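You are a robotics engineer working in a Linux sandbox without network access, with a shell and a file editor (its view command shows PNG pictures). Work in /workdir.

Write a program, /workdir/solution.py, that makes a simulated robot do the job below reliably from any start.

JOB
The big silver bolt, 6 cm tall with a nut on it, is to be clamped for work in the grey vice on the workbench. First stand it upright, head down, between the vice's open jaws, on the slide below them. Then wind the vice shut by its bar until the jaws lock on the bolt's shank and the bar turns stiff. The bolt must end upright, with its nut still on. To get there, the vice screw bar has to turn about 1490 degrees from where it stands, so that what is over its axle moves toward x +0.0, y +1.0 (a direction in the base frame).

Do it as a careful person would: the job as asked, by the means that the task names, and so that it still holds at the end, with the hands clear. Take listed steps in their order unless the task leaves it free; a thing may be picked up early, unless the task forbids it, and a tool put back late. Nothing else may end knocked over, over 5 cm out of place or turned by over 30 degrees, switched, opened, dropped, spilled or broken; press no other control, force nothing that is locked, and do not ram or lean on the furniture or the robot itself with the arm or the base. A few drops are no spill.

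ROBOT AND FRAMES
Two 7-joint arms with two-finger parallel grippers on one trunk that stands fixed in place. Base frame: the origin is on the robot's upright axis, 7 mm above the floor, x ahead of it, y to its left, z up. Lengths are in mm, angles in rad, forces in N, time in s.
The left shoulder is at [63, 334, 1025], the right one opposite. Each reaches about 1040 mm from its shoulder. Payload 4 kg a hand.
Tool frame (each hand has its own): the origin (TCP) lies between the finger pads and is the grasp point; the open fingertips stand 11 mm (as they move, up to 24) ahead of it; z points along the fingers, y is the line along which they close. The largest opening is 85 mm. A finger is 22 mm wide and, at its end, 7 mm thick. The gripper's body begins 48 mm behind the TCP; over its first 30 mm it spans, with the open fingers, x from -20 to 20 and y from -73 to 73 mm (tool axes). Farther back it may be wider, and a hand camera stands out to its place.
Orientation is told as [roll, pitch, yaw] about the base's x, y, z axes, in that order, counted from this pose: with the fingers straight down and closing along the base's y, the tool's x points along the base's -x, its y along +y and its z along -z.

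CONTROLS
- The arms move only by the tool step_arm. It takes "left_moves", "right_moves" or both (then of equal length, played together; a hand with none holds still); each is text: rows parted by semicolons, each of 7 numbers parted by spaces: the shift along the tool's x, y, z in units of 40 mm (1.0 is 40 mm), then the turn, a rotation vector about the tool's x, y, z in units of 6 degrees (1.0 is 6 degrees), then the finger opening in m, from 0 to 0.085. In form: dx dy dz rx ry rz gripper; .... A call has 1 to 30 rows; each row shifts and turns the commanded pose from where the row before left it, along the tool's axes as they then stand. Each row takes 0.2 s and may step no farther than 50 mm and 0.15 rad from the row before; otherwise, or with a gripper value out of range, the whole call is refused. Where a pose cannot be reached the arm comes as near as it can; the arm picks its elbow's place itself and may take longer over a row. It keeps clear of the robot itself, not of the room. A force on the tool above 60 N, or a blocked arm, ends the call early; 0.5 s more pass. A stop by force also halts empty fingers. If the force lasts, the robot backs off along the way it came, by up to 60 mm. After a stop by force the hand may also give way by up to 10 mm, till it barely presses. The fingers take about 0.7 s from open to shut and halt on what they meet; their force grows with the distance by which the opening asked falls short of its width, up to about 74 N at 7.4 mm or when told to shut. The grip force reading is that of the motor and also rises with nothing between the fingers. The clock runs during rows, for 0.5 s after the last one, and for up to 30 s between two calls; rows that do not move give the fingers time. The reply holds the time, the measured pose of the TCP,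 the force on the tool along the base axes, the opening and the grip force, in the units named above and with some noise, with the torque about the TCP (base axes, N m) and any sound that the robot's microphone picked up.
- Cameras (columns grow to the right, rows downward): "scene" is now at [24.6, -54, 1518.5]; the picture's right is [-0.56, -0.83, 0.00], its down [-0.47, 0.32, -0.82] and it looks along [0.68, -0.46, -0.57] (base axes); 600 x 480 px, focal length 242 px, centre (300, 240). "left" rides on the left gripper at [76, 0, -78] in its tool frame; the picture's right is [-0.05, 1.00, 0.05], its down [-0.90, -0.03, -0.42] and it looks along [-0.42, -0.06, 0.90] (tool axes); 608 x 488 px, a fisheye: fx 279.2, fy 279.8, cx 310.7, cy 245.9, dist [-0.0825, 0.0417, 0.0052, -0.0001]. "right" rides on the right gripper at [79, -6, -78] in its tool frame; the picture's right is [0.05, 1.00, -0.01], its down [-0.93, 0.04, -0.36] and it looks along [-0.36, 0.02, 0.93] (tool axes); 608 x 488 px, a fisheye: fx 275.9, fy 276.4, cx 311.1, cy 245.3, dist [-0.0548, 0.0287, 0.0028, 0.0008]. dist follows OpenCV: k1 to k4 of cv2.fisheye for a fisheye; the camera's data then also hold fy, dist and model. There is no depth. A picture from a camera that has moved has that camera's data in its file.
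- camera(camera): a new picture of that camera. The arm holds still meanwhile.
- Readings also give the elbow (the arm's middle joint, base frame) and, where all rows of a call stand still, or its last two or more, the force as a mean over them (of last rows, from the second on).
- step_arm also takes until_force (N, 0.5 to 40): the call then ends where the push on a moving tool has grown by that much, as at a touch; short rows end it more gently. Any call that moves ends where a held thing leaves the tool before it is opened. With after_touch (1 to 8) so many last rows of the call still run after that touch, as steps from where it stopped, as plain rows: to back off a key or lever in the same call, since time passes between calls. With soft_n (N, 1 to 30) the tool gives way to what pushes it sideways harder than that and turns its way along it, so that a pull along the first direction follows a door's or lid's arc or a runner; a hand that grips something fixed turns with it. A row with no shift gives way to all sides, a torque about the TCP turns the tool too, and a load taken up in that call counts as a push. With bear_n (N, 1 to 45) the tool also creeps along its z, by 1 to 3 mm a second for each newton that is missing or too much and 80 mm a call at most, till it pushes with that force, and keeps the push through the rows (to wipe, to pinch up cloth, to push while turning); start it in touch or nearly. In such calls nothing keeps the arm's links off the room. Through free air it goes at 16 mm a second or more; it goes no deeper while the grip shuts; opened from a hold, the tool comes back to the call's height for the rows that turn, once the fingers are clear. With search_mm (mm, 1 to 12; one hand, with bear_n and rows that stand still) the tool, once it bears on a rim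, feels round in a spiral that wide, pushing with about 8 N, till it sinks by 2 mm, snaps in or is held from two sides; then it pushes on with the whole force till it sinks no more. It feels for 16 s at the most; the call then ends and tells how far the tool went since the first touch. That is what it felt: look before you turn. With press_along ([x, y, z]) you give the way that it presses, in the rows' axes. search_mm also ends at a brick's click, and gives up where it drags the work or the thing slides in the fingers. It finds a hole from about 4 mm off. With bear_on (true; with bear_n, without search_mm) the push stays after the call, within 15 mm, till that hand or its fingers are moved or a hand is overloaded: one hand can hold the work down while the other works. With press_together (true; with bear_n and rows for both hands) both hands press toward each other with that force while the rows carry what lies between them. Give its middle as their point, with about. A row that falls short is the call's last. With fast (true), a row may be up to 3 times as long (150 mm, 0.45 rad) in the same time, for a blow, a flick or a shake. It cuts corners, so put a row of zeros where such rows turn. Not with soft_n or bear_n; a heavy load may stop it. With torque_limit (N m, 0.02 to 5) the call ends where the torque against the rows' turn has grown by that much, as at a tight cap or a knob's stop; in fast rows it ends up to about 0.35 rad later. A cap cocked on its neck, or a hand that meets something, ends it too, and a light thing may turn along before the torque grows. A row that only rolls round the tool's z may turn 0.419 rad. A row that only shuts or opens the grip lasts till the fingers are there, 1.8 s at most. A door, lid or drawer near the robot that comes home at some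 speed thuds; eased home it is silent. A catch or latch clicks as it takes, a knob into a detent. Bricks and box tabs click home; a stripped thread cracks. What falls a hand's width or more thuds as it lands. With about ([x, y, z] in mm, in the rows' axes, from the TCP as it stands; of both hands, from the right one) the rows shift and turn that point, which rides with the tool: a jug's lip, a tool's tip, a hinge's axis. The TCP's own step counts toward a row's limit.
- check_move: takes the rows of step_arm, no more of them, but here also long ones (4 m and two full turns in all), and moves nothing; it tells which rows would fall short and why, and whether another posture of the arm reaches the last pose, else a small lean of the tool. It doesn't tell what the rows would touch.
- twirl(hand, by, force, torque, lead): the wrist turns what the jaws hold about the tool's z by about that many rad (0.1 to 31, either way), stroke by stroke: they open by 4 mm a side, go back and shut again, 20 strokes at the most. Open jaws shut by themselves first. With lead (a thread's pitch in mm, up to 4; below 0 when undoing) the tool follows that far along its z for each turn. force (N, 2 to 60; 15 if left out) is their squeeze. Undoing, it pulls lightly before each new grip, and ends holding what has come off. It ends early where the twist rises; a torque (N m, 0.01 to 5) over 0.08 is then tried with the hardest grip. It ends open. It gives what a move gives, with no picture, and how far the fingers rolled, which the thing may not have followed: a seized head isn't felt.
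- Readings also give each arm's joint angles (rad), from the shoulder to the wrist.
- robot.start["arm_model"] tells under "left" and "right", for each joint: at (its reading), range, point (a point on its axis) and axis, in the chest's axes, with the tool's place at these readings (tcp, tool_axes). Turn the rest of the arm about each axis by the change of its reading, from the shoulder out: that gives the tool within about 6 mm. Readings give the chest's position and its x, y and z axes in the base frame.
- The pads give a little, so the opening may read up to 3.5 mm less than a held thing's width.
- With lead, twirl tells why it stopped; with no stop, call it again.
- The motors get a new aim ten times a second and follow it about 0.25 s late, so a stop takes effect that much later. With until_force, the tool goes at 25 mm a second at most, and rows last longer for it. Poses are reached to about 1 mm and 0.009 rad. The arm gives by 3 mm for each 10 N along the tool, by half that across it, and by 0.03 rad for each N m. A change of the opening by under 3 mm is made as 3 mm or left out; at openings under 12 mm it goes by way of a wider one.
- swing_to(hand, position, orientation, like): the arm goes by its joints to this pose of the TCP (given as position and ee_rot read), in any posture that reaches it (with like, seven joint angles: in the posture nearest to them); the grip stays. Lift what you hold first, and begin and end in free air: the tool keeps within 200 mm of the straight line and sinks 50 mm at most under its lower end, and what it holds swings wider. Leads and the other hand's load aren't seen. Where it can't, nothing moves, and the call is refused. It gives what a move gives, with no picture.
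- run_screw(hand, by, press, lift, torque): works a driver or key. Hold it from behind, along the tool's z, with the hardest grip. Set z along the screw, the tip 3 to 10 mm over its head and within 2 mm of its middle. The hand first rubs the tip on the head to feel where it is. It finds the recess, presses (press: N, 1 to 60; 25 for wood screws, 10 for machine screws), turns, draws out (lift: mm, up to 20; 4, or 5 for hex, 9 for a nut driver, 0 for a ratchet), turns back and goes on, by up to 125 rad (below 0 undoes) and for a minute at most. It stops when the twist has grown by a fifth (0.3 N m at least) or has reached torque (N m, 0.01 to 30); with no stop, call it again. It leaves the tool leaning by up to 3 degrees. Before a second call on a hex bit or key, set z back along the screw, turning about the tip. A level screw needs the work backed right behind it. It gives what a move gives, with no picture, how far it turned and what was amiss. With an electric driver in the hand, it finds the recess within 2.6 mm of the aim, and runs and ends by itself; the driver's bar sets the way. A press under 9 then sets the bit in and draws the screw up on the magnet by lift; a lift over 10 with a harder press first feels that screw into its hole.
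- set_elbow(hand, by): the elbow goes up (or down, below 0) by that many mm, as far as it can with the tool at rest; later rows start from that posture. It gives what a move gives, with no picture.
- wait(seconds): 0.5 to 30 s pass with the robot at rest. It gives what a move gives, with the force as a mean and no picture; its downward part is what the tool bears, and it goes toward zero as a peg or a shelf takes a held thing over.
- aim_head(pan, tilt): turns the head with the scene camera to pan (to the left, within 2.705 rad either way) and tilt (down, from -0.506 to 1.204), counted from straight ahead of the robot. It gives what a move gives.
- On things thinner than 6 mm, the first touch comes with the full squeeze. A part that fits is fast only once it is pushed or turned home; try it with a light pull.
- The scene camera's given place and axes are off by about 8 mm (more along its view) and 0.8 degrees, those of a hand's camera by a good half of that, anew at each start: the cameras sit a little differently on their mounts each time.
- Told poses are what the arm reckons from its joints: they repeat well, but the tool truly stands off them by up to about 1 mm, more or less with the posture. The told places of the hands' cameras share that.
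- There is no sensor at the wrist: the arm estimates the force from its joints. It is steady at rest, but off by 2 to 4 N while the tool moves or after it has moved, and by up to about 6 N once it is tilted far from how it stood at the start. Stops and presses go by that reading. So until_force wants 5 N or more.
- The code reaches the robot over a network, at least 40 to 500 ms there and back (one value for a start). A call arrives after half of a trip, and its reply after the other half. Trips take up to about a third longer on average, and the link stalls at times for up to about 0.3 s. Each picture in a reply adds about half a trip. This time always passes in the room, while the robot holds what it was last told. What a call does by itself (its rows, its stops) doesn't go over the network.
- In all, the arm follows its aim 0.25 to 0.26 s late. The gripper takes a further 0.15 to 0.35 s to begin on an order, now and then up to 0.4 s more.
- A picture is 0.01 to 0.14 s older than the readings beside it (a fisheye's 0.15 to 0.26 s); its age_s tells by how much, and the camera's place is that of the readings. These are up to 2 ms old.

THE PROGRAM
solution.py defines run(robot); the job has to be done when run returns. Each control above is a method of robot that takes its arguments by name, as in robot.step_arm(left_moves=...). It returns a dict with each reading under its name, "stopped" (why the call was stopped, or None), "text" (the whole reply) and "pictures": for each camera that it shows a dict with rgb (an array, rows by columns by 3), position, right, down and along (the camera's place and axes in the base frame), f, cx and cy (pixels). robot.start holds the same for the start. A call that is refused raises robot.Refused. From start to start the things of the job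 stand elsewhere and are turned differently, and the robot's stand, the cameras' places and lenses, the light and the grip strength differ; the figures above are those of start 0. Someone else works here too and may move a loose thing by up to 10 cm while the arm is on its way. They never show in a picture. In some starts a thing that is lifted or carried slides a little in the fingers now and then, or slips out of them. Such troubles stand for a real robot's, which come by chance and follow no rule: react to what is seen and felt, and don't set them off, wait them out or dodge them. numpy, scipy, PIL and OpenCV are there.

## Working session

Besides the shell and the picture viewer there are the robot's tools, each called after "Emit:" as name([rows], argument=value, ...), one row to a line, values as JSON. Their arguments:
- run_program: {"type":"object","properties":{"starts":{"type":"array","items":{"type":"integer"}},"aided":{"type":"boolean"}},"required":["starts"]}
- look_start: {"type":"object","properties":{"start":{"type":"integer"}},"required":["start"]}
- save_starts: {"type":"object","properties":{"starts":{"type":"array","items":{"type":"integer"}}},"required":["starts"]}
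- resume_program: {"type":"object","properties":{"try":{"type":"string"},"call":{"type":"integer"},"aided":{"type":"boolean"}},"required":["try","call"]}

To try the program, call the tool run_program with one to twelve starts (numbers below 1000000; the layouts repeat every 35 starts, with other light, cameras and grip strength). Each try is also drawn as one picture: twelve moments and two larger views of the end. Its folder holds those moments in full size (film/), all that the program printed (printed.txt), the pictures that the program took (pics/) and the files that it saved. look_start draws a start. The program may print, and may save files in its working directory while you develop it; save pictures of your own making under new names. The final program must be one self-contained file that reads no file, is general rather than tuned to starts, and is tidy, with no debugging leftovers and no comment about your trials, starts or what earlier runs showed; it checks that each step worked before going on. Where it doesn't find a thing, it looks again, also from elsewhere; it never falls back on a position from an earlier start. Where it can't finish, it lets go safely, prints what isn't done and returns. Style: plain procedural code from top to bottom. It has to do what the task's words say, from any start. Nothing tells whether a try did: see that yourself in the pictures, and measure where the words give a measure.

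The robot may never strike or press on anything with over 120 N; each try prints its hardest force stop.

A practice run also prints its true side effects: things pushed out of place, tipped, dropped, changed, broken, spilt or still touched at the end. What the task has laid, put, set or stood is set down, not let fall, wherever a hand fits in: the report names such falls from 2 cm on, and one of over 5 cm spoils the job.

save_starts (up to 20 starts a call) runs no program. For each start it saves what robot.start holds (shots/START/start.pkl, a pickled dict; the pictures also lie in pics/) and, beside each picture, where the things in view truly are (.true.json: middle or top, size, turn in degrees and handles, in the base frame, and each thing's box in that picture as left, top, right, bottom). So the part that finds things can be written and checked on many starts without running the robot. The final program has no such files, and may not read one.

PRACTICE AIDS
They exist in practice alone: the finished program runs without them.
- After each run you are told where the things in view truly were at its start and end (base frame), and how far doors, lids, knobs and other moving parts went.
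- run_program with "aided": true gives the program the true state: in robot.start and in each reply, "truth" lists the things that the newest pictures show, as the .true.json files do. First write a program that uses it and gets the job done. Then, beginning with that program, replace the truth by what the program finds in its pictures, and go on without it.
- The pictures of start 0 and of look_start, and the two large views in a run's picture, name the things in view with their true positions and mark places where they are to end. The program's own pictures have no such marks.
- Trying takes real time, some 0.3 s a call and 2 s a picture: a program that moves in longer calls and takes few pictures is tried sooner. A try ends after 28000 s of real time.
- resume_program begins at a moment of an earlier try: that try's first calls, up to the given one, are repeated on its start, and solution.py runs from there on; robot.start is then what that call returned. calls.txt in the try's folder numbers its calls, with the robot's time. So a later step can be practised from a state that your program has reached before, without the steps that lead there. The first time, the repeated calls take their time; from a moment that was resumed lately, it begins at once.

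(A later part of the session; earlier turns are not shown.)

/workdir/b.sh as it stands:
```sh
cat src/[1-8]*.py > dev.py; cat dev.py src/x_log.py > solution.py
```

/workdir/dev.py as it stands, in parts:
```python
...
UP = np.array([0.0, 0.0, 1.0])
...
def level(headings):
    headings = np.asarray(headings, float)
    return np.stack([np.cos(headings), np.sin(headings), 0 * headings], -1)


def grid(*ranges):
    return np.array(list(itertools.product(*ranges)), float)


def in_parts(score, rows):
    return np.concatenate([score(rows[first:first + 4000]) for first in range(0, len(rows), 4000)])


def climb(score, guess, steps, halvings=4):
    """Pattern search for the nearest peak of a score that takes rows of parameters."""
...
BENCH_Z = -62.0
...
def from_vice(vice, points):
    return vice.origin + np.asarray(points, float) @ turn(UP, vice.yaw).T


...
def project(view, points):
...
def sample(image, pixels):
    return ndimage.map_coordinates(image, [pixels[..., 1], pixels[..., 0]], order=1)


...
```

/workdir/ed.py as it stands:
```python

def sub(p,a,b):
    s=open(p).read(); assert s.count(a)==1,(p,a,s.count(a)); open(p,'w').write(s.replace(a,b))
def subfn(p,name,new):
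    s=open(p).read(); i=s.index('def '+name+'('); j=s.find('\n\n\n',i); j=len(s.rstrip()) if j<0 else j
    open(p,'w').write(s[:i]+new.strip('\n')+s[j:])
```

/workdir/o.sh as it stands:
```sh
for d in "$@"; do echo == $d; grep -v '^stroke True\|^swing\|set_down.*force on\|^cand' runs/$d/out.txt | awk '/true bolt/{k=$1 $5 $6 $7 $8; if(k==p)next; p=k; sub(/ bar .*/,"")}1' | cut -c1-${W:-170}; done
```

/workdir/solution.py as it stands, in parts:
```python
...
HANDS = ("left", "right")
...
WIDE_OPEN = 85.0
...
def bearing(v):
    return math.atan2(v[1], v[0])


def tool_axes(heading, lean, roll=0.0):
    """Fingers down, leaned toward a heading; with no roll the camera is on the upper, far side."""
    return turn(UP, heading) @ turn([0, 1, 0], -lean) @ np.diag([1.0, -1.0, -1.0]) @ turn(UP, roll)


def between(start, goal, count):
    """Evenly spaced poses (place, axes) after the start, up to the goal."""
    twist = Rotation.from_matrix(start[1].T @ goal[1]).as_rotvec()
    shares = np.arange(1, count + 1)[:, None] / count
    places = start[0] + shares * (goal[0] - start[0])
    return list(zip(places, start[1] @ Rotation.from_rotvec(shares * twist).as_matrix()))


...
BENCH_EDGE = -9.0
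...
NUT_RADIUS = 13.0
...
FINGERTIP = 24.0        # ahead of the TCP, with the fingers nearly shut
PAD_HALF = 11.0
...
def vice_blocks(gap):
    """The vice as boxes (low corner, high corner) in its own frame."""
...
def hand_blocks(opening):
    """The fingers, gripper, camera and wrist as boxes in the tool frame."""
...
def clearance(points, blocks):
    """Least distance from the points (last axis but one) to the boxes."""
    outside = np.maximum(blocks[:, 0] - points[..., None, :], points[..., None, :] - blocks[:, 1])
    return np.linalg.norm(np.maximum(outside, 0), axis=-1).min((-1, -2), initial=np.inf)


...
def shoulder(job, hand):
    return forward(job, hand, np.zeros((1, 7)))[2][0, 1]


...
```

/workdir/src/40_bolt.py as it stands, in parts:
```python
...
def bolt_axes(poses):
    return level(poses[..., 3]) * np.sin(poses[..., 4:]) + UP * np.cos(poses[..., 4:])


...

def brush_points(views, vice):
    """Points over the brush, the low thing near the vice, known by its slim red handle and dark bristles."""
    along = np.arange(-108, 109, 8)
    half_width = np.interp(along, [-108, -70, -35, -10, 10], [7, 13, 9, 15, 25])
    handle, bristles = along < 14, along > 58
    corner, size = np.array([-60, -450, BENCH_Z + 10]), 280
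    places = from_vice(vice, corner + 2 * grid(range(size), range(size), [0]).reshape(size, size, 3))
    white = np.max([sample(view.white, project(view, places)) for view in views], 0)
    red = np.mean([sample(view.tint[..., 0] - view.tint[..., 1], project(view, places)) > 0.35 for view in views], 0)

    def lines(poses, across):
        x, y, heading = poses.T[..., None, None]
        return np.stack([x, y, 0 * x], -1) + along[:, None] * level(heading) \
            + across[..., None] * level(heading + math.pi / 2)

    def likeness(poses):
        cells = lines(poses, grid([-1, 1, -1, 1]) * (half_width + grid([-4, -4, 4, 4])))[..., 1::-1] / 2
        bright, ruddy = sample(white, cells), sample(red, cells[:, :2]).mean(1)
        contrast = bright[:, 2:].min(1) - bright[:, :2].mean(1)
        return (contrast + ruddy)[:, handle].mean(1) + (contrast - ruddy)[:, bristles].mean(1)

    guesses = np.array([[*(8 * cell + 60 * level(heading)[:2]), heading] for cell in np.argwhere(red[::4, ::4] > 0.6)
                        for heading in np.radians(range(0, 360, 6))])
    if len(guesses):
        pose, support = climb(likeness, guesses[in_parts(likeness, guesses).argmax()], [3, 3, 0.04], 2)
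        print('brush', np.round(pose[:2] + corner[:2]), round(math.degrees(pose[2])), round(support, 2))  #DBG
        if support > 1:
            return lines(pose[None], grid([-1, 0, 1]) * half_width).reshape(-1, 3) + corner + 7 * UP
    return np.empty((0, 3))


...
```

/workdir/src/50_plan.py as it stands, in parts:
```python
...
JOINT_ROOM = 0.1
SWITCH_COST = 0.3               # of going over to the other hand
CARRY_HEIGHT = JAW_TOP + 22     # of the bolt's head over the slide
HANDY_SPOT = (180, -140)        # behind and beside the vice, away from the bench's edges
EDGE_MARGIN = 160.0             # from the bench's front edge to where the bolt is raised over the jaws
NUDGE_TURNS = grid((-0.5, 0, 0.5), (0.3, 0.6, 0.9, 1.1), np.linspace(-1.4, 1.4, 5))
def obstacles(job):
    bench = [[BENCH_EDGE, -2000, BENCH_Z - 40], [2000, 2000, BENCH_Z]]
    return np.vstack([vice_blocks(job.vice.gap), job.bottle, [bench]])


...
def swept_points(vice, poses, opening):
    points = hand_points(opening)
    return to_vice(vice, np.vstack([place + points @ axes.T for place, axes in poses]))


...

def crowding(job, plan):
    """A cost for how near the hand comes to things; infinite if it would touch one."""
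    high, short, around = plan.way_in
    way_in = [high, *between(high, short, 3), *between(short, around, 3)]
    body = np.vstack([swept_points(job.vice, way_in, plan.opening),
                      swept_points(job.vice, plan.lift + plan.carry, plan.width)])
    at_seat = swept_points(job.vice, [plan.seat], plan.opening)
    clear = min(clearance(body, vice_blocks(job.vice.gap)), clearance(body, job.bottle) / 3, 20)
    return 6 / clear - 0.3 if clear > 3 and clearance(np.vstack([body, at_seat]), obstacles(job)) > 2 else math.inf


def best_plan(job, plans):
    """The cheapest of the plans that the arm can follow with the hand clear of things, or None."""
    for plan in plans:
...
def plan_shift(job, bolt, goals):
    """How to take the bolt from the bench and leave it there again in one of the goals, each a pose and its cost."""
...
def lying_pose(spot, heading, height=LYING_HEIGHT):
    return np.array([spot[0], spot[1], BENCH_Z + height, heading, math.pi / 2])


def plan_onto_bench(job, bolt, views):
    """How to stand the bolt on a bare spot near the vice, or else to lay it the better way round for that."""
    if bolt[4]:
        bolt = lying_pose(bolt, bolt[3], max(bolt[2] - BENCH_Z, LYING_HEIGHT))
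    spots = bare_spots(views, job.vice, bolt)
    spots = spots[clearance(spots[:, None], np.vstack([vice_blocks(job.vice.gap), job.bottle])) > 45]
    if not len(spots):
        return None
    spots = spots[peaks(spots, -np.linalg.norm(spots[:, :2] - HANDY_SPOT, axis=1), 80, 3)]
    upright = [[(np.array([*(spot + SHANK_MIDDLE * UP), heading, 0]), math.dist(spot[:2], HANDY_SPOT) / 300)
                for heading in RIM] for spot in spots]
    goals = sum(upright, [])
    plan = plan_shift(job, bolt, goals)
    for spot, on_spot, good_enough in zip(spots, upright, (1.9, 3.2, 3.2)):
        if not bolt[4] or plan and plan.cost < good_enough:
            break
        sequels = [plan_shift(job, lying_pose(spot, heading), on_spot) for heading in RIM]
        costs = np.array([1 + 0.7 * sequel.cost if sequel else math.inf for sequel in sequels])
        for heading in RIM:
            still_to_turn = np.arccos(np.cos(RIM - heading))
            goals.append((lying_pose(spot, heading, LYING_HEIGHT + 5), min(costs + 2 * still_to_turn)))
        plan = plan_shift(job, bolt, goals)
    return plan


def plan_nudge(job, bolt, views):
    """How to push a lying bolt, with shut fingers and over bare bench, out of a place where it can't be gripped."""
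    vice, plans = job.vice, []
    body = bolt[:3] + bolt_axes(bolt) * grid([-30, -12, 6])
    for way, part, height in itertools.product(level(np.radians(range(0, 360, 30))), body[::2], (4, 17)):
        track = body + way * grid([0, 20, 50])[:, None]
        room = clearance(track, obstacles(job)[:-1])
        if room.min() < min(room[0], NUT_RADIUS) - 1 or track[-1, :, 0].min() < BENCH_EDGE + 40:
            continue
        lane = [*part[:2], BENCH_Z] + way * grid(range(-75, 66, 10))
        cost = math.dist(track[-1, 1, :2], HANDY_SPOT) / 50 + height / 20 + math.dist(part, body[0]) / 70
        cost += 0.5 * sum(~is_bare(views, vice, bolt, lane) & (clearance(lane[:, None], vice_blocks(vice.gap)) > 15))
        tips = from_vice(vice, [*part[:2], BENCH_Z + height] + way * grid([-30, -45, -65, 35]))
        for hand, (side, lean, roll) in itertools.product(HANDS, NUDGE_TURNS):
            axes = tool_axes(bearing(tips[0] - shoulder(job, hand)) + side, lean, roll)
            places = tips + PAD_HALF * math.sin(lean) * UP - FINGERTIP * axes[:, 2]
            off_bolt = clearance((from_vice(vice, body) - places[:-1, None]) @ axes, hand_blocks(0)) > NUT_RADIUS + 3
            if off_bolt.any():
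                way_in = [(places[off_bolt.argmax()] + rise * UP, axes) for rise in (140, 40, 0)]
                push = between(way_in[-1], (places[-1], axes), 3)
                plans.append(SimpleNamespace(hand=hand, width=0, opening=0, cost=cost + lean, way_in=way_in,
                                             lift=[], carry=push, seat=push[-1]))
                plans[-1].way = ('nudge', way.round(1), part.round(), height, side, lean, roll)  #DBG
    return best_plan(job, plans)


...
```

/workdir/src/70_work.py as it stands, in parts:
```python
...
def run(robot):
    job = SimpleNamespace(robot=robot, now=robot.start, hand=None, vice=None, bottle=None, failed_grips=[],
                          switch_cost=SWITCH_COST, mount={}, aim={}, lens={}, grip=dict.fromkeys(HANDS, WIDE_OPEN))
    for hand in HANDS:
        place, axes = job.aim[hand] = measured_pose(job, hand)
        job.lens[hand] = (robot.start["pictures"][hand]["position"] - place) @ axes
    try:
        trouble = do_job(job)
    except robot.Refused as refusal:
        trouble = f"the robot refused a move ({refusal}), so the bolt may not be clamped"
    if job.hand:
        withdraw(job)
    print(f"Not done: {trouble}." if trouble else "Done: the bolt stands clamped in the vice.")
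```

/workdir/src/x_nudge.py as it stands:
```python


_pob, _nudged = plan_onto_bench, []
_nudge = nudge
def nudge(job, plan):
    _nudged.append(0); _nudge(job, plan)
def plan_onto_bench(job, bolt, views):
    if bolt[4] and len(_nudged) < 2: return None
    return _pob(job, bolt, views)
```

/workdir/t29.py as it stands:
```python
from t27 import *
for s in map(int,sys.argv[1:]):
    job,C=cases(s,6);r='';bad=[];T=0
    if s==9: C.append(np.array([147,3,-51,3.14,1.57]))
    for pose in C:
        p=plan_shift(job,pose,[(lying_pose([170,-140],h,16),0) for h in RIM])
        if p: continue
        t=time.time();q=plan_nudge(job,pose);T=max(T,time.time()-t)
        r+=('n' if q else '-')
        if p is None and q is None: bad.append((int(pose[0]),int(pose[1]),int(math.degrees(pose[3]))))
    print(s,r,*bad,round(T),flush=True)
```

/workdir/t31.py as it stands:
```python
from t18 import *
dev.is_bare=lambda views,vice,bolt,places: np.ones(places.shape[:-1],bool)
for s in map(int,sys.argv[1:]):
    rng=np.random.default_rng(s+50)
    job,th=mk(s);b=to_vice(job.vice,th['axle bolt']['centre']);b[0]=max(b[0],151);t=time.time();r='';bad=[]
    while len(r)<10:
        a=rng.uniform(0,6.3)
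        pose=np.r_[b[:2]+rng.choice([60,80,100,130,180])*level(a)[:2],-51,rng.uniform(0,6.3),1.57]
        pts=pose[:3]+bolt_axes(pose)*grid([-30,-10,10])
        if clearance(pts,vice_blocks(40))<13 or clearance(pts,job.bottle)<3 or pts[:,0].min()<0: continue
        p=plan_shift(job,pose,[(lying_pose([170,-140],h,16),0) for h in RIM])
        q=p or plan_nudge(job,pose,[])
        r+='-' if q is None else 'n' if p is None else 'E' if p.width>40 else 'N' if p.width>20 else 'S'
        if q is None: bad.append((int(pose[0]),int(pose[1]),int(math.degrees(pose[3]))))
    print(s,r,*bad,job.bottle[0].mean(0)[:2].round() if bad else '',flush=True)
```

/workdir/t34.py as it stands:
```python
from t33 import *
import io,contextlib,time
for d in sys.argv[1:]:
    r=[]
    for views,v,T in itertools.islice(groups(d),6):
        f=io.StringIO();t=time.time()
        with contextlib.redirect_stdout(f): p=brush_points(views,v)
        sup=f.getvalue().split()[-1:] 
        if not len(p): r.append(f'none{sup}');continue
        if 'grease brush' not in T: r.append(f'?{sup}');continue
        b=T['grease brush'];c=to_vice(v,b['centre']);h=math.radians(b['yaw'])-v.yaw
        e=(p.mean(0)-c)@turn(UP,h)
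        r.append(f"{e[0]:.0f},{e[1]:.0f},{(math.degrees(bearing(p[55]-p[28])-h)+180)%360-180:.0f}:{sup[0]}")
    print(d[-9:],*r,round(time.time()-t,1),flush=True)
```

View /workdir/v/a.png

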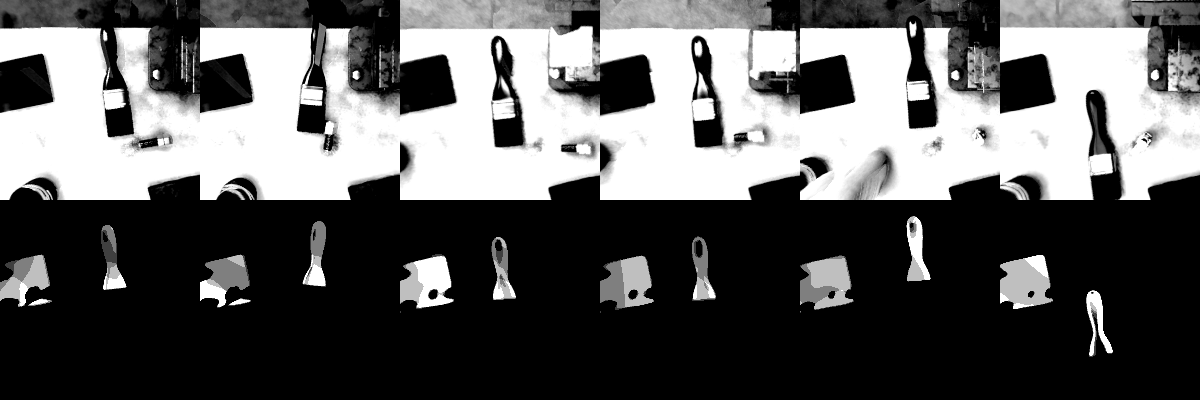

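```bash
cd /workdir; python - <<'E'
from ed import *
subfn('src/40_bolt.py','brush_points','''def brush_points(views, vice):
    """Points on top of the brush, the low thing near the vice, known by its slim red handle and dark bristles."""
    along = np.arange(-108, 109, 8)
    half_width = np.interp(along, [-108, -70, -35, -10, 10], [7, 13, 9, 15, 25])
    handle, bristles = along < 14, along > 58
    corner, cell, count = np.array([-60, -450, BENCH_Z + 10]), 2, 280
    places = from_vice(vice, corner + cell * grid(range(count), range(count), [0]).reshape(count, count, 3))
    white = np.max([sample(view.white, project(view, places)) for view in views], 0)
    red = np.max([sample(view.tint[..., 0] - view.tint[..., 1], project(view, places)) for view in views], 0) > 0.35

    def lines(poses, offsets):
        lengthwise = level(poses[:, None, None, 3])
        return poses[:, None, None, :3] + along[:, None] * lengthwise + offsets[..., None] * np.cross(UP, lengthwise)

    def likeness(poses):
        cells = lines(poses, grid([-1, 1, -1, 1]) * (half_width + grid([-4, -4, 4, 4])))[..., 1::-1] / cell
        contrast = sample(white, cells[:, 2:]).min(1) - sample(white, cells[:, :2]).mean(1)
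        redness = sample(red.astype(float), cells[:, :2]).mean(1)
        return (contrast + redness)[:, handle].mean(1) + (contrast - redness)[:, bristles].mean(1)

    guesses = np.array([[*(2 * cell * spot + 30 * level(heading)[:2]), 0, heading]
                        for spot in np.argwhere(red[::2, ::2]) for heading in np.radians(range(0, 360, 6))])
    if len(guesses):
        pose, support = climb(likeness, guesses[in_parts(likeness, guesses).argmax()], [3, 3, 0, 0.04], 2)
        print('brush', np.round(pose[:2] + corner[:2]), round(math.degrees(pose[3])), round(support, 2))  #DBG
        if support > 1.3:
            return corner + 7 * UP + lines(pose[None], grid([-1, 0, 1]) * half_width).reshape(-1, 3)
    return np.empty((0, 3))
''')
E
sh b.sh; (python t34.py $(ls runs | grep '^028\|^025\|^026\|^019') > o1.txt & python t34.py $(ls runs | grep '^027\|^023\|^020') > o2.txt; wait); cat o1.txt o2.txt | cut -c1-110
```

```text
9_start15 -5,2,-1:1.84 -5,2,-1:1.76 -6,2,-0:1.99 -5,3,-1:1.59 -4,2,-1:2.0 -5,2,-1:2.01 1.2
9_start17 -3,1,-1:1.96 0.8
19_start3 -2,0,0:2.18 -1,2,-1:1.88 -2,-0,0:2.31 -3,0,0:2.11 -3,0,0:2.1 0.9
9_start31 -5,0,-0:2.29 -4,1,-0:2.31 -3,2,-1:1.74 0.8
9_start37 -3,3,-1:1.76 -2,2,-1:1.9 -5,3,-1:1.81 -5,1,-0:2.14 -5,2,-0:2.0 0.9
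19_start9 -2,2,0:2.06 -4,1,-1:2.13 -3,1,-1:2.0 -2,2,-1:2.09 -4,-1,-0:2.12 1.0
_start849 -4,5,-1:2.13 -4,3,-0:2.64 -4,3,-0:2.42 -4,2,-0:2.7 0,-0,1:2.48 -2,0,1:1.99 1.0
_start849 -5,5,-0:1.95 -4,2,-1:2.45 -4,1,-1:2.65 -2,-0,-0:2.03 1.0
8_start17 -2,1,-1:1.91 -2,1,-0:2.17 -1,1,-0:2.07 -1,1,-0:1.79 -0,0,1:2.39 -3,1,-0:2.24 1.0
8_start23 -4,2,0:1.83 -4,2,0:2.14 -4,2,0:2.24 -4,0,-0:2.01 -2,1,-0:2.23 -2,1,0:2.21 1.0
8_start30 -3,2,-1:1.99 -4,2,-1:1.96 -2,1,-1:1.97 -3,2,-0:1.66 -3,1,0:1.74 -1,2,0:1.7 0.9
8_start31 -4,1,0:2.42 -4,1,0:2.42 -5,-1,0:1.9 -5,-1,-0:2.16 -3,2,-1:1.82 -5,0,1:1.95 0.8
0_start12 -3,2,0:2.36 -4,-2,-0:2.22 -5,-1,-0:2.23 -4,-1,-0:2.25 0.8
20_start2 -3,3,-1:1.7 -1,3,-1:1.73 -2,3,-1:1.71 -4,3,0:1.81 -3,2,0:1.68 -2,2,0:1.9 0.8
0_start24 none['1.28'] none['1.05'] -4,1,-1:1.81 -3,0,-1:1.77 1.0
start1073 -3,0,0:2.06 0.9
_start849 -4,3,-0:2.42 -2,-1,0:2.37 1.0
27_start0 -4,3,-1:1.74 -11,3,1:1.36 -11,3,-0:1.34 9,7,-3:1.39 12,5,-2:1.47 -3,3,-1:1.55 0.9
7_start17 -2,1,-1:1.9 -1,1,-1:2.07 -2,-0,0:2.03 -2,-0,-0:1.93 -2,1,0:1.81 -3,1,0:1.85 0.9
7_start25 -3,3,0:1.7 -1,3,0:1.65 1.0
27_start6 -1,-1,0:2.25 1,-1,0:2.38 -1,-1,0:2.34 -1,-1,0:2.32 -4,-1,0:2.08 -1,-1,0:2.3 1.0
27_start9 -2,1,-0:2.15 -3,2,-0:2.15 -3,2,-1:2.11 -2,2,-0:2.11 -3,2,-1:2.05 -4,0,-0:2.13 1.0
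```

```bash
cd /workdir; python - <<'E'
from ed import *
sub('src/40_bolt.py','''    white = np.max([sample(view.white, project(view, places)) for view in views], 0)
    red = np.max([sample(view.tint[..., 0] - view.tint[..., 1], project(view, places)) for view in views], 0) > 0.35
''','''    red = np.max([sample(view.tint[..., 0] - view.tint[..., 1], project(view, places)) for view in views], 0) > 0.35
    white = np.max([sample(view.white, project(view, places)) for view in views], 0) * ~red
''')
sub('src/40_bolt.py','support > 1.3','support > 1.1')
sub('src/50_plan.py','''SWITCH_COST = 0.3               # of going over to the other hand
''','''SWITCH_COST = 0.3               # of going over to the other hand
LAST_RESORT = 10.0              # the cost of touching the brush
''')
subfn('src/50_plan.py','crowding','''def crowding(job, plan):
    """A cost for how near the hand comes to things; infinite if it would touch the vice, the bench or the bottle."""
    high, short, around = plan.way_in
    way_in = [high, *between(high, short, 3), *between(short, around, 3)]
    body = np.vstack([swept_points(job.vice, way_in, plan.opening),
                      swept_points(job.vice, plan.lift + plan.carry, plan.width)])
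    at_seat = swept_points(job.vice, [plan.seat], plan.opening)
    clear = min(clearance(body, vice_blocks(job.vice.gap)), clearance(body, job.bottle) / 3, 20)
    if clear < 3 or clearance(np.vstack([body, at_seat]), obstacles(job)) < 2:
        return math.inf
    brush = [(from_vice(job.vice, job.brush) - place) @ axes for place, axes in [*way_in, *plan.carry, plan.seat]]
    return 6 / clear - 0.3 + LAST_RESORT * (clearance(np.vstack(brush), hand_blocks(plan.opening)) < 3)
''')
subfn('src/50_plan.py','plan_nudge','''def plan_nudge(job, bolt):
    """How to push a lying bolt, with shut fingers, out of a place where it can't well be gripped."""
    vice, plans = job.vice, []
    body = bolt[:3] + bolt_axes(bolt) * grid([-30, -12, 6])
    things = np.vstack([vice_blocks(vice.gap), job.bottle, job.brush[:, None] - grid([17, 0]) * UP])
    for way, part, height in itertools.product(level(np.radians(range(0, 360, 30))), body[::2], (4, 17)):
        track = body + way * grid([0, 20, 50])[:, None]
        room = clearance(track, things)
        if room.min() < max(min(room[0], NUT_RADIUS) - 1, 1) or track[-1, :, 0].min() < BENCH_EDGE + 40:
            continue
        cost = math.dist(track[-1, 1, :2], HANDY_SPOT) / 50 + 60 / room[-1] + (height + math.dist(part, body[0])) / 50
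        tips = from_vice(vice, [*part[:2], BENCH_Z + height] + way * grid([-30, -45, -65, 35]))
        for hand, (side, lean, roll) in itertools.product(HANDS, NUDGE_TURNS):
            axes = tool_axes(bearing(tips[0] - shoulder(job, hand)) + side, lean, roll)
            places = tips + PAD_HALF * math.sin(lean) * UP - FINGERTIP * axes[:, 2]
            off_bolt = clearance((from_vice(vice, body) - places[:-1, None]) @ axes, hand_blocks(0)) > NUT_RADIUS + 3
            if off_bolt.any():
                way_in = [(places[off_bolt.argmax()] + rise * UP, axes) for rise in (140, 40, 0)]
                push = between(way_in[-1], (places[-1], axes), 4)
                plans.append(SimpleNamespace(hand=hand, width=0, opening=0, cost=cost + lean, way_in=way_in,
                                             lift=[], carry=push, seat=push[-1]))
                plans[-1].way = ('nudge', way.round(1), part.round(), height, side, lean, round(roll, 1))  #DBG
    return best_plan(job, plans)


def next_plan(job, bolt, views):
    """What to do next with the bolt: stand it in the vice, stand it up on the bench, or push it clear."""
    if not bolt[4]:
        return plan_into_vice(job, bolt) or plan_onto_bench(job, bolt, views)
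    print("The bolt lies on its side and has to be stood up first.")
    plan = plan_onto_bench(job, bolt, views)
    if plan and plan.cost < LAST_RESORT:
        return plan
    return min(filter(None, [plan, plan_nudge(job, bolt)]), key=lambda choice: choice.cost, default=None)
''')
sub('src/70_work.py','''        if bolt[4]:
            print("The bolt lies on its side and has to be stood up first.")
            plan = plan_onto_bench(job, bolt, views) or plan_nudge(job, bolt, views)
        else:
            plan = plan_into_vice(job, bolt) or plan_onto_bench(job, bolt, views)
''','''        job.brush = brush_points(views, job.vice)
        plan = next_plan(job, bolt, views)
''')
sub('src/70_work.py','''bottle=None, failed_grips=[],
                          switch_cost=SWITCH_COST, mount={}, aim={}, lens={}, grip=dict.fromkeys(HANDS, WIDE_OPEN))''','''bottle=None, brush=None,
                          failed_grips=[], switch_cost=SWITCH_COST, mount={}, aim={}, lens={},
                          grip=dict.fromkeys(HANDS, WIDE_OPEN))''')
sub('t18.py','failed_grips=[],','failed_grips=[],brush=np.empty((0,3)),')
E
sh b.sh; python t34.py 027_start0 020_start24
cat > src/x_brush.py <<'E'


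_piv, _laid = plan_into_vice, []
def plan_into_vice(job, bolt):
    rng = np.random.default_rng(int(abs(job.vice.origin[0]) * 1000))
    while len(_laid) < 25:
        pose = np.r_[bolt[:2] + rng.uniform(20, 130) * level(rng.uniform(0, 6.3))[:2], -34, rng.uniform(0, 6.3), math.pi / 2]
        pts = pose[:3] + bolt_axes(pose) * grid([-30, -10, 10])
        d = np.linalg.norm((pts[:, None] - job.brush)[..., :2], axis=-1).min()
        if clearance(pts - 15 * UP, vice_blocks(40)) < 15 or clearance(pts, job.bottle) < 8 or pts[:, 0].min() < 30 or d < 15: continue
        if min(d, clearance(pts - 15 * UP, vice_blocks(40))) > 20: continue
        _laid.append(0)
        plan = plan_shift(job, np.r_[bolt[:3], rng.uniform(-.5, .5), 0], [(pose - [0, 0, 8, 0, 0], 0), (pose, 0.5)])
        if plan and plan.hand == job.hand and plan.cost < 10:
            _laid.extend([0] * 25); return plan
    return _piv(job, bolt)
E
cat src/x_brush.py >> solution.py
```

```text
27_start0 -4,3,-1:1.8 -11,3,1:1.38 -12,3,-0:1.45 -18,5,2:1.18 -3,1,0:1.78 -6,3,-1:1.52 0.9
0_start24 2,0,-1:1.26 -5,-0,-0:1.3 -4,1,-1:1.86 -4,-0,-0:1.77 0.9
```

Emit:
run_program(starts=[17,31,23,30,24,7,29], aided=true)

```text
start 17: the program ran to its end; ended at 825 s after 318 calls; force stops 0; side effects: axle bolt tipped; picture: runs/029_start17/film.png
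truly, at the start (base frame, mm): axle bolt middle [771.0, -3.0, 900.0], turned 155.0 degrees; vice jaws top [715.0, 146.0, 932.0], turned -91.0 degrees; vice screw bar middle [620.0, 147.0, 916.0], turned to 2280.0 degrees (shut 0.0, open 200.0)
truly, at the end (base frame, mm): axle bolt middle [1033.0, 94.0, 881.0], turned -144.0 degrees; vice screw bar middle [620.0, 147.0, 916.0], turned to 2280.0 degrees (shut 0.0, open 200.0)
truly, parts that move: vice screw bar turns from 0 (shut) to 200 (open) degrees: 2280 at the start, 2280 to 2280 on the way, 2280 at the end; vice jaw slides from 0 (shut) to 80 (open) mm: 38 at the start, 38 to 38 on the way, 38 at the end; spray bottle trigger turns from 0 (shut) to 20 (open) degrees: -0 at the start, -0 to -0 on the way, -0 at the end; cleaner power switch turns from -9 (shut) to 9 (open) degrees: -9 at the start, -9 to -9 on the way, -9 at the end; cleaner start button slides from 0 (shut) to 2 (open) mm: -0 at the start, -0 to -0 on the way, -0 at the end; cleaner timer dial turns from 0 (shut) to 180 (open) degrees: 0 at the start, 0 to 0 on the way, 0 at the end
Not done: the bolt is where neither hand can take it; it is not in the vice, and the vice is not wound shut.

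start 31: the program ran to its end; ended at 561 s after 210 calls; force stops 0; side effects: none; picture: runs/029_start31/film.png
truly, at the start (base frame, mm): axle bolt middle [841.0, -105.0, 883.0], turned 93.0 degrees; vice screw bar middle [548.0, -15.0, 900.0], turned to 2280.0 degrees (shut 0.0, open 200.0); vice jaw middle [644.0, -27.0, 916.0], slid to 38.0 (shut 0.0, open 80.0); scouring pad middle [727.0, -399.0, 859.0]
truly, at the end (base frame, mm): axle bolt middle [652.0, -29.0, 945.0], turned -22.0 degrees; vice jaws top [641.0, -26.0, 916.0], turned -97.0 degrees; vice screw bar middle [574.0, -18.0, 900.0], turned to 703.3 degrees (shut 0.0, open 200.0)
truly, parts that move: vice screw bar turns from 0 (shut) to 200 (open) degrees: 2280 at the start, 703.3 to 2280 on the way, 703.3 at the end; vice jaw slides from 0 (shut) to 80 (open) mm: 38 at the start, 11.7 to 38 on the way, 11.7 at the end; spray bottle trigger turns from 0 (shut) to 20 (open) degrees: -0 at the start, -0 to -0 on the way, -0 at the end; cleaner power switch turns from -9 (shut) to 9 (open) degrees: -9 at the start, -9 to -9 on the way, -9 at the end; cleaner start button slides from 0 (shut) to 2 (open) mm: -0 at the start, -0 to -0 on the way, -0 at the end; cleaner timer dial turns from 0 (shut) to 180 (open) degrees: 0 at the start, 0 to 0 on the way, 0 at the end; cleaner lid turns from 0 (shut) to 105 (open) degrees: -0 at the start, -0 to -0 on the way, -0 at the end; parts scale tare button slides from 0 (shut) to 2 (open) mm: -0 at the start, -0 to -0 on the way, -0 at the end
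Done: the bolt stands clamped in the vice.

start 23: the program ran to its end; ended at 605 s after 222 calls; force stops 0; side effects: none; picture: runs/029_start23/film.png
truly, at the start (base frame, mm): axle bolt middle [550.0, -480.0, 895.0], turned 83.0 degrees; vice screw bar middle [388.0, -364.0, 911.0], turned to 2280.0 degrees (shut 0.0, open 200.0); vice jaw middle [485.0, -362.0, 927.0], slid to 38.0 (shut 0.0, open 80.0); axle nut middle [550.0, -480.0, 881.0], turned 83.0 degrees; grease brush middle [614.0, -555.0, 873.0], turned 20.0 degrees; scouring pad middle [620.0, -718.0, 870.0]; spray bottle trigger middle [824.0, -478.0, 1090.0], turned to -0.0 degrees (shut 0.0, open 20.0); spray bottle middle [827.0, -515.0, 1000.0], turned -84.0 degrees; grease tin middle [741.0, -750.0, 885.0], turned -115.0 degrees
truly, at the end (base frame, mm): axle bolt middle [493.0, -363.0, 957.0], turned -74.0 degrees; vice jaws top [482.0, -362.0, 927.0], turned -89.0 degrees; vice screw bar middle [414.0, -363.0, 911.0], turned to 702.3 degrees (shut 0.0, open 200.0)
truly, parts that move: vice screw bar turns from 0 (shut) to 200 (open) degrees: 2280 at the start, 702.3 to 2280 on the way, 702.3 at the end; vice jaw slides from 0 (shut) to 80 (open) mm: 38 at the start, 11.7 to 38 on the way, 11.7 at the end; spray bottle trigger turns from 0 (shut) to 20 (open) degrees: -0 at the start, -0 to -0 on the way, -0 at the end; cleaner power switch turns from -9 (shut) to 9 (open) degrees: -9 at the start, -9 to -9 on the way, -9 at the end; cleaner start button slides from 0 (shut) to 2 (open) mm: -0 at the start, -0 to -0 on the way, -0 at the end; cleaner timer dial turns from 0 (shut) to 180 (open) degrees: 0 at the start, 0 to 0 on the way, 0 at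 the end
Done: the bolt stands clamped in the vice.

start 30: the program ran to its end; ended at 573 s after 194 calls; force stops 0; side effects: none; picture: runs/029_start30/film.png
truly, at the start (base frame, mm): axle bolt middle [553.0, -129.0, 896.0], turned -125.0 degrees; vice jaws top [492.0, 41.0, 928.0], turned -129.0 degrees; vice screw bar middle [418.0, 99.0, 912.0], turned to 2280.0 degrees (shut 0.0, open 200.0); vice jaw middle [494.0, 39.0, 928.0], slid to 38.0 (shut 0.0, open 80.0); axle nut middle [553.0, -129.0, 882.0], turned -125.0 degrees; scouring pad middle [367.0, -321.0, 871.0]; grease brush middle [529.0, -206.0, 874.0], turned 6.0 degrees
truly, at the end (base frame, mm): axle bolt middle [501.0, 34.0, 958.0], turned -174.0 degrees; vice screw bar middle [439.0, 83.0, 912.0], turned to 702.1 degrees (shut 0.0, open 200.0)
truly, parts that move: vice screw bar turns from 0 (shut) to 200 (open) degrees: 2280 at the start, 702.1 to 2280 on the way, 702.1 at the end; vice jaw slides from 0 (shut) to 80 (open) mm: 38 at the start, 11.7 to 38 on the way, 11.7 at the end; cleaner power switch turns from -9 (shut) to 9 (open) degrees: -9 at the start, -9 to -9 on the way, -9 at the end; cleaner timer dial turns from 0 (shut) to 180 (open) degrees: 0 at the start, 0 to 0 on the way, 0 at the end; cleaner start button slides from 0 (shut) to 2 (open) mm: -0 at the start, -0 to -0 on the way, -0 at the end; spray bottle trigger turns from 0 (shut) to 20 (open) degrees: -0 at the start, -0 to -0 on the way, -0 at the end; cleaner lid turns from 0 (shut) to 105 (open) degrees: -0 at the start, -0 to -0 on the way, -0 at the end; parts scale tare button slides from 0 (shut) to 2 (open) mm: -0 at the start, -0 to -0 on the way, -0 at the end
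Done: the bolt stands clamped in the vice.

start 24: the program ran to its end; ended at 396 s after 139 calls; force stops 0; side effects: none; picture: runs/029_start24/film.png
truly, at the start (base frame, mm): axle bolt middle [852.0, -65.0, 881.0], turned -41.0 degrees; vice screw bar middle [535.0, 61.0, 897.0], turned to 2280.0 degrees (shut 0.0, open 200.0); vice jaw middle [631.0, 50.0, 913.0], slid to 38.0 (shut 0.0, open 80.0); scouring pad middle [716.0, -322.0, 856.0]
truly, at the end (base frame, mm): axle bolt middle [639.0, 49.0, 943.0], turned -21.0 degrees; vice screw bar middle [561.0, 58.0, 897.0], turned to 702.5 degrees (shut 0.0, open 200.0)
truly, parts that move: vice screw bar turns from 0 (shut) to 200 (open) degrees: 2280 at the start, 702.5 to 2280 on the way, 702.5 at the end; vice jaw slides from 0 (shut) to 80 (open) mm: 38 at the start, 11.7 to 38 on the way, 11.7 at the end; spray bottle trigger turns from 0 (shut) to 20 (open) degrees: -0 at the start, -0 to -0 on the way, -0 at the end; cleaner power switch turns from -9 (shut) to 9 (open) degrees: -9 at the start, -9 to -9 on the way, -9 at the end; cleaner start button slides from 0 (shut) to 2 (open) mm: -0 at the start, -0 to -0 on the way, -0 at the end; cleaner timer dial turns from 0 (shut) to 180 (open) degrees: 0 at the start, 0 to 0 on the way, 0 at the end
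Done: the bolt stands clamped in the vice.

start 7: the program ran to its end; ended at 460 s after 178 calls; force stops 0; side effects: none; picture: runs/029_start7/film.png
truly, at the start (base frame, mm): axle bolt middle [919.0, -4.0, 890.0], turned -84.0 degrees; vice screw bar middle [588.0, -116.0, 906.0], turned to 2280.0 degrees (shut 0.0, open 200.0); vice jaw middle [662.0, -53.0, 922.0], slid to 38.0 (shut 0.0, open 80.0)
truly, at the end (base frame, mm): axle bolt middle [668.0, -48.0, 952.0], turned -65.0 degrees; vice jaws top [660.0, -55.0, 922.0], turned -50.0 degrees; vice screw bar middle [608.0, -99.0, 906.0], turned to 703.4 degrees (shut 0.0, open 200.0)
truly, parts that move: vice screw bar turns from 0 (shut) to 200 (open) degrees: 2280 at the start, 703.4 to 2280 on the way, 703.4 at the end; vice jaw slides from 0 (shut) to 80 (open) mm: 38 at the start, 11.7 to 38 on the way, 11.7 at the end; spray bottle trigger turns from 0 (shut) to 20 (open) degrees: -0 at the start, -0 to -0 on the way, -0 at the end; cleaner power switch turns from -9 (shut) to 9 (open) degrees: -9 at the start, -9 to -9 on the way, -9 at the end; cleaner start button slides from 0 (shut) to 2 (open) mm: -0 at the start, -0 to -0 on the way, -0 at the end; cleaner timer dial turns from 0 (shut) to 180 (open) degrees: 0 at the start, 0 to 0 on the way, 0 at the end
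Done: the bolt stands clamped in the vice.

start 29: the program ran to its end; ended at 471 s after 202 calls; force stops 0; side effects: axle bolt tipped; picture: runs/029_start29/film.png
truly, at the start (base frame, mm): axle bolt middle [720.0, -134.0, 893.0], turned -35.0 degrees; vice jaws top [660.0, 40.0, 925.0], turned -131.0 degrees; vice screw bar middle [589.0, 102.0, 909.0], turned to 2280.0 degrees (shut 0.0, open 200.0); parts scale tare button middle [454.0, -563.0, 882.0], slid to -0.0 (shut 0.0, open 2.0); parts scale middle [505.0, -651.0, 872.0], turned 178.0 degrees; scouring pad middle [520.0, -316.0, 868.0]; cleaner timer dial middle [684.0, -606.0, 926.0], turned to 0.0 degrees (shut 0.0, open 180.0); vice jaw middle [663.0, 38.0, 925.0], slid to 38.0 (shut 0.0, open 80.0); grease tin middle [695.0, -456.0, 883.0], turned -140.0 degrees; cleaner start button middle [735.0, -565.0, 921.0], slid to -0.0 (shut 0.0, open 2.0)
truly, at the end (base frame, mm): axle bolt middle [947.0, -302.0, 875.0], turned -86.0 degrees; vice screw bar middle [589.0, 102.0, 909.0], turned to 2280.0 degrees (shut 0.0, open 200.0)
truly, parts that move: vice screw bar turns from 0 (shut) to 200 (open) degrees: 2280 at the start, 2280 to 2280 on the way, 2280 at the end; parts scale tare button slides from 0 (shut) to 2 (open) mm: -0 at the start, -0 to -0 on the way, -0 at the end; cleaner timer dial turns from 0 (shut) to 180 (open) degrees: 0 at the start, 0 to 0 on the way, 0 at the end; vice jaw slides from 0 (shut) to 80 (open) mm: 38 at the start, 38 to 38 on the way, 38 at the end; cleaner start button slides from 0 (shut) to 2 (open) mm: -0 at the start, -0 to -0 on the way, -0 at the end; spray bottle trigger turns from 0 (shut) to 20 (open) degrees: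 -0 at the start, -0 to -0 on the way, -0 at the end; cleaner power switch turns from -9 (shut) to 9 (open) degrees: -9 at the start, -9 to -9 on the way, -9 at the end; cleaner lid turns from 0 (shut) to 105 (open) degrees: -0 at the start, -0 to -0 on the way, -0 at the end
Not done: the bolt is where neither hand can take it; it is not in the vice, and the vice is not wound shut.
```

```bash
cd /workdir; W=110 sh o.sh $(ls runs | grep ^029) | grep -v '^bolt \[\|^check\|wind_shut\|^fit\|sweep\|^stroke\|^tip\|^The bolt lies\|^seated\|still_there\|between_jaws\|^brush\|^transfer True' | sed 's/array//g; s/  */ /g'
```

```text
== 029_start17
 find_bolt 80.7 true bolt [ 40.1 -147.1 -31.6] 0
plan left (16.0, 0.0, 45, ([ 72.5, -185. , -34. , 3.2, 1.6]), ([35., 56.])) 1.79
 find_bolt 148.3 true bolt [ 82.7 -190.5 -50.6] 91
plan right ('nudge', ([0.5, 0.9, 0. ]), ([ 102., -190., -51.]), 17, 0.5, 0.6, -1.4) 3.72
 find_bolt 243.1 true bolt [ 82.4 -190.2 -49.6] 91
plan right ('nudge', ([0.5, 0.9, 0. ]), ([ 65., -191., -50.]), 17, -0.5, 0.6, 1.4) 4.17
plan right ('nudge', ([0., 1., 0.]), ([ 102., -189., -50.]), 17, 0.5, 0.6, 1.4) 4.02
 find_bolt 374.9 true bolt [ 88.4 -134.1 -48.6] 90
plan right (60.0, 0.8, 45, ([ 170. , -140. , -46. , 2.4, 1.6]), ([45., 45.])) 5.26
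 ! transfer 422.4 row 6 (right hand): the held thing left the tool [-1.2 0.9 -2. ] [ 175. -149. 5.] [-0.
The bolt slipped out of the fingers.
 ! let_go 426.9 [ -1.3 -0.6 -55.3] [ 174. -150. 72.] [-0.7, -0.2, 1.4] 76.3 [0.237, 1.3, -0.6, 0.028, 0.
transfer False [ 174. -150. 72.]
 find_bolt 435.4 true bolt [ 118.7 -151.6 -49.6] 95
plan left (16.0, 0.0, 45, ([ 90. , -140. , -20.5, 0.3, 0. ]), ([35., 55.])) 2.51
 find_bolt 507.8 true bolt [ 119.3 -152.7 -50.5] 95
plan left (16.0, 1.46, 45, ([ 170. , -140. , -20.5, 0.3, 0. ]), ([39., 55.])) 2.81
 find_bolt 569.6 true bolt [ 170.1 -140. -31.5] 0
plan left [-15. 44.] 0.72
 ! transfer 607.6 row 8 (left hand): the held thing left the tool [ 0.4 0.2 -108.3] [ 161. -138. 44.]
The bolt slipped out of the fingers.
transfer False [ 161. -138. 127.]
 find_bolt 617.9 true bolt [ 170.1 -140. -31.5] 0
plan left [-15. 44.] 0.72
 ! transfer 655.6 row 13 (left hand): the held thing left the tool [ -0.7 -0. -84.8] [ 161. -139. 67.] [
The bolt slipped out of the fingers.
transfer False [ 161. -139. 127.]
 find_bolt 665.9 true bolt [208.5 -92.5 -50.5] 91
plan left ('nudge', ([0.9, 0.5, 0. ]), ([ 202., -108., -62.]), 4, 0.5, 0.9, 1.4) 3.82
 ! let_go 716.4 [ -2.4 0.4 -50.4] [211. -93. 77.] [0.3, -0.9, 1.0] 0.0 [0.457, 1.312, 0.26, 0.035, 0.269
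 find_bolt 724.2 true bolt [264.3 -75.8 -50.5] 97
plan left ('nudge', ([0.5, 0.9, 0. ]), ([251., -88., -52.]), 4, 0.5, 1.1, 0.0) 5.4
 find_bolt 783.4 true bolt [300.9 -47.3 -50.5] 97
Not done: the bolt is where neither hand can take it; it is not in the vice, and the vice is not wound shut.
== 029_start23
 ! lift_clear 1.4 [ -1.4 1.5 -24.4] None [0.0, -0.4, -0.9] 85.1 [0.822, 0.771, 0.007, 0.307, -0.005, 2.05
 find_bolt 93.3 true bolt [ 46.4 -119.3 -30.6] 0
plan right (16.0, 0.0, 45, ([ 82.8, -152.7, -42. , 5.4, 1.6]), ([65., 29.])) 1.51
 find_bolt 164.2 true bolt [ 78.8 -144.2 -48.6] 91
plan right (16.0, 0.0, 45, ([ 170. , -100. , -46. , 3.9, 1.6]), ([6., 6.])) 2.33
 find_bolt 235.2 true bolt [178.1 -91.7 -48.6] 91
plan right (16.0, 0.0, 45, ([ 170. , -100. , -20.5, 4.5, 0. ]), ([45., 45.])) 1.35
 find_bolt 301.6 true bolt [169.9 -99.5 -30.6] 0
plan right [30. 16.] 0.31
Done: the bolt stands clamped in the vice.
== 029_start24
 find_bolt 80.8 true bolt [216.2 -88.9 -30.8] 0
plan left [-15. 40.] 0.61
Done: the bolt stands clamped in the vice.
== 029_start29
 find_bolt 88.8 true bolt [141.5 -91.2 -30.9] 0
plan right (16.0, 0.0, 45, ([163.7, -97.7, -42. , 5.8, 1.6]), ([65., 29.])) 1.6
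 find_bolt 158.3 true bolt [157.3 -86.5 -49.9] 97
plan right (16.0, 1.46, 45, ([ 170. , -140. , -20.5, 6. , 0. ]), ([39., 55.])) 2.57
 find_bolt 226.2 true bolt [ 166.3 -138.7 -30.9] 0
plan left [ 0. 28.] 0.7
 find_bolt 301.6 true bolt [ 165.5 -138.6 -30.4] 0
plan left [ 0. 28.] 0.4
 ! transfer 344.6 row 1 (left hand): the held thing left the tool [0.6 0.3 1.5] [ 160. -138. 155.] [-1.9, -
The bolt slipped out of the fingers.
transfer False [ 160. -138. 155.]
 find_bolt 353.4 true bolt [422.4 -67.6 -48.4] 90
Not done: the bolt is where neither hand can take it; it is not in the vice, and the vice is not wound shut.
== 029_start30
 find_bolt 94.3 true bolt [134.8 -94.5 -31.6] 0
plan right (16.0, 0.0, 45, ([ 153.7, -106.1, -34. , 6.1, 1.6]), ([65., 29.])) 2.62
 find_bolt 172.4 true bolt [ 145.6 -100. -50.6] 97
plan right (16.0, 0.0, 45, ([ 230. , -200. , -20.5, 6. , 0. ]), ([25., 65.])) 1.47
 find_bolt 245.7 true bolt [ 224.5 -199.4 -31.6] 0
plan right [0. 8.] 0.01
Done: the bolt stands clamped in the vice.
== 029_start31
 find_bolt 85.6 true bolt [190. -53. -32.2] 0
plan right (16.0, 0.0, 45, ([ 215.3, -115. , -34. , 4.3, 1.6]), ([45., 52.])) 2.03
 find_bolt 154.1 true bolt [ 231.5 -112.4 -50.2] 90
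plan right ('nudge', ([-0.9, 0.5, 0. ]), ([241., -99., -53.]), 4, 0.0, 0.6, 0.7) 3.22
 find_bolt 214.7 true bolt [180. -86.4 -50.2] 90
plan right (16.0, 0.0, 45, ([ 150. , -220. , -20.5, 6. , 0. ]), ([35., 55.])) 1.37
 find_bolt 276.9 true bolt [ 150.8 -218.9 -32.2] 0
plan right [ 0. 20.] 0.2
Done: the bolt stands clamped in the vice.
== 029_start7
 find_bolt 77.1 true bolt [ 211.4 -130. -32.1] 0
plan right [-15. 44.] 1.04
 find_bolt 165.4 true bolt [ 212.1 -129.3 -32.1] 0
plan right [-15. 44.] 0.73
Done: the bolt stands clamped in the vice.
```

```bash
cd /workdir; python - <<'E'
from ed import *
subfn('src/50_plan.py','plan_nudge','''def ways_to_push(job, bolt):
    """Rows of cost, spot and direction: pushes that slide or turn a lying bolt to where it is easier to grip."""
    def body(pose):
        return pose[:3] + level(pose[3]) * grid([-30, -12, 6])

    nut, _, tip = body(bolt)
    pushes = [(nut, way, lying_pose(bolt[:3] + 55 * way, bolt[3])) for way in level(np.radians(range(0, 360, 30)))]
    for sign, angle in grid((-1, 1), (1.2, 1.6, 2.0)):
        heading = bolt[3] + 0.9 * sign
        pushes.append((tip, level(bolt[3] + angle * sign), lying_pose(nut + 30 * level(heading), heading)))
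    things = np.vstack([vice_blocks(job.vice.gap), job.bottle, job.brush[:, None] - grid([17, 0]) * UP])
    ways = []
    for spot, way, after in pushes:
        room = clearance(np.linspace(body(bolt), body(after), 4), things)
        if room.min() > max(min(room[0], NUT_RADIUS) - 1, 1) and body(after)[:, 0].min() > BENCH_EDGE + 40:
            sequel, distance = plan_shift(job, after, [(after, 0)]), math.dist(after[:2], HANDY_SPOT)
            if sequel or distance < math.dist(bolt[:2], HANDY_SPOT) - 20:
                ways.append((min(sequel.cost if sequel else 5, 5) + distance / 100 + 30 / room[-1], spot, way))
    return ways


def plan_nudge(job, bolt):
    """How to push a lying bolt with shut fingers, which come down beside it."""
    vice, plans = job.vice, []
    body = from_vice(vice, bolt[:3] + level(bolt[3]) * grid([-30, -12, 6]))
    for (cost, spot, way), height in itertools.product(ways_to_push(job, bolt), (4, 17)):
        tips = from_vice(vice, [*spot[:2], BENCH_Z + height] + way * grid([-25, -35, -50, -65, 35]))
        for hand, (side, lean, roll) in itertools.product(HANDS, NUDGE_TURNS):
            axes = tool_axes(bearing(tips[0] - shoulder(job, hand)) + side, lean, roll)
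            places = tips + PAD_HALF * math.sin(lean) * UP - FINGERTIP * axes[:, 2]
            beside = clearance((body - places[:-1, None]) @ axes, hand_blocks(0)) > NUT_RADIUS + 3
            if beside.any():
                way_in = [(places[beside.argmax()] + rise * UP, axes) for rise in (100, 40, 0)]
                push = between(way_in[-1], (places[-1], axes), 4)
                plans.append(SimpleNamespace(hand=hand, width=0, opening=0, cost=cost + lean + height / 20,
                                             way_in=way_in, lift=[], carry=push, seat=push[-1]))
                plans[-1].way = ('nudge', way.round(1), spot.round(), round(math.degrees(bolt[3])), height, side, lean, round(roll, 1))  #DBG
    return best_plan(job, plans)
''')
sub('src/50_plan.py','''    return min(filter(None, [plan, plan_nudge(job, bolt)]), key=lambda choice: choice.cost, default=None)''',
'''    choices = [plan, plan_nudge(job, lying_pose(bolt, bolt[3]))]
    return min(filter(None, choices), key=lambda choice: choice.cost, default=None)''')
E
sh b.sh; sed -i 's/plan_nudge(job,pose,\[\])/plan_nudge(job,pose)/' t31.py
(python t31.py 17 7 5 9 > o1.txt & (python t31.py 24 31; python t29.py 9 17 1 24) > o2.txt; wait); cat o1.txt o2.txt
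cat > src/x_turn.py <<'E'


_wtp = ways_to_push
def ways_to_push(job, bolt):
    W = _wtp(job, bolt)
    return [w for w in W if math.dist(w[1], bolt[:3]) < 10] or W
E
cat src/x_lay.py src/x_nudge.py src/x_turn.py >> solution.py
```

```text
17 n-NSnSNN-n (164, -67, 294) (297, -42, 198) [ 420. -200.]
7 NnNnn-ESSN (309, -152, 198) [ 420. -200.]
5 SENn-EESSN (367, -144, 183) [ 420. -200.]
9 SEENnESSEN 
24 SSSE--ESEN (395, -113, 284) (395, -67, 325) [ 420. -200.]
31 SnEENEnnNn 
9 --n (134, 38, 91) (133, 0, 90) 4
17 nnnnnn 5
1 nnn 6
24 nn- (163, -14, 335) 6
```

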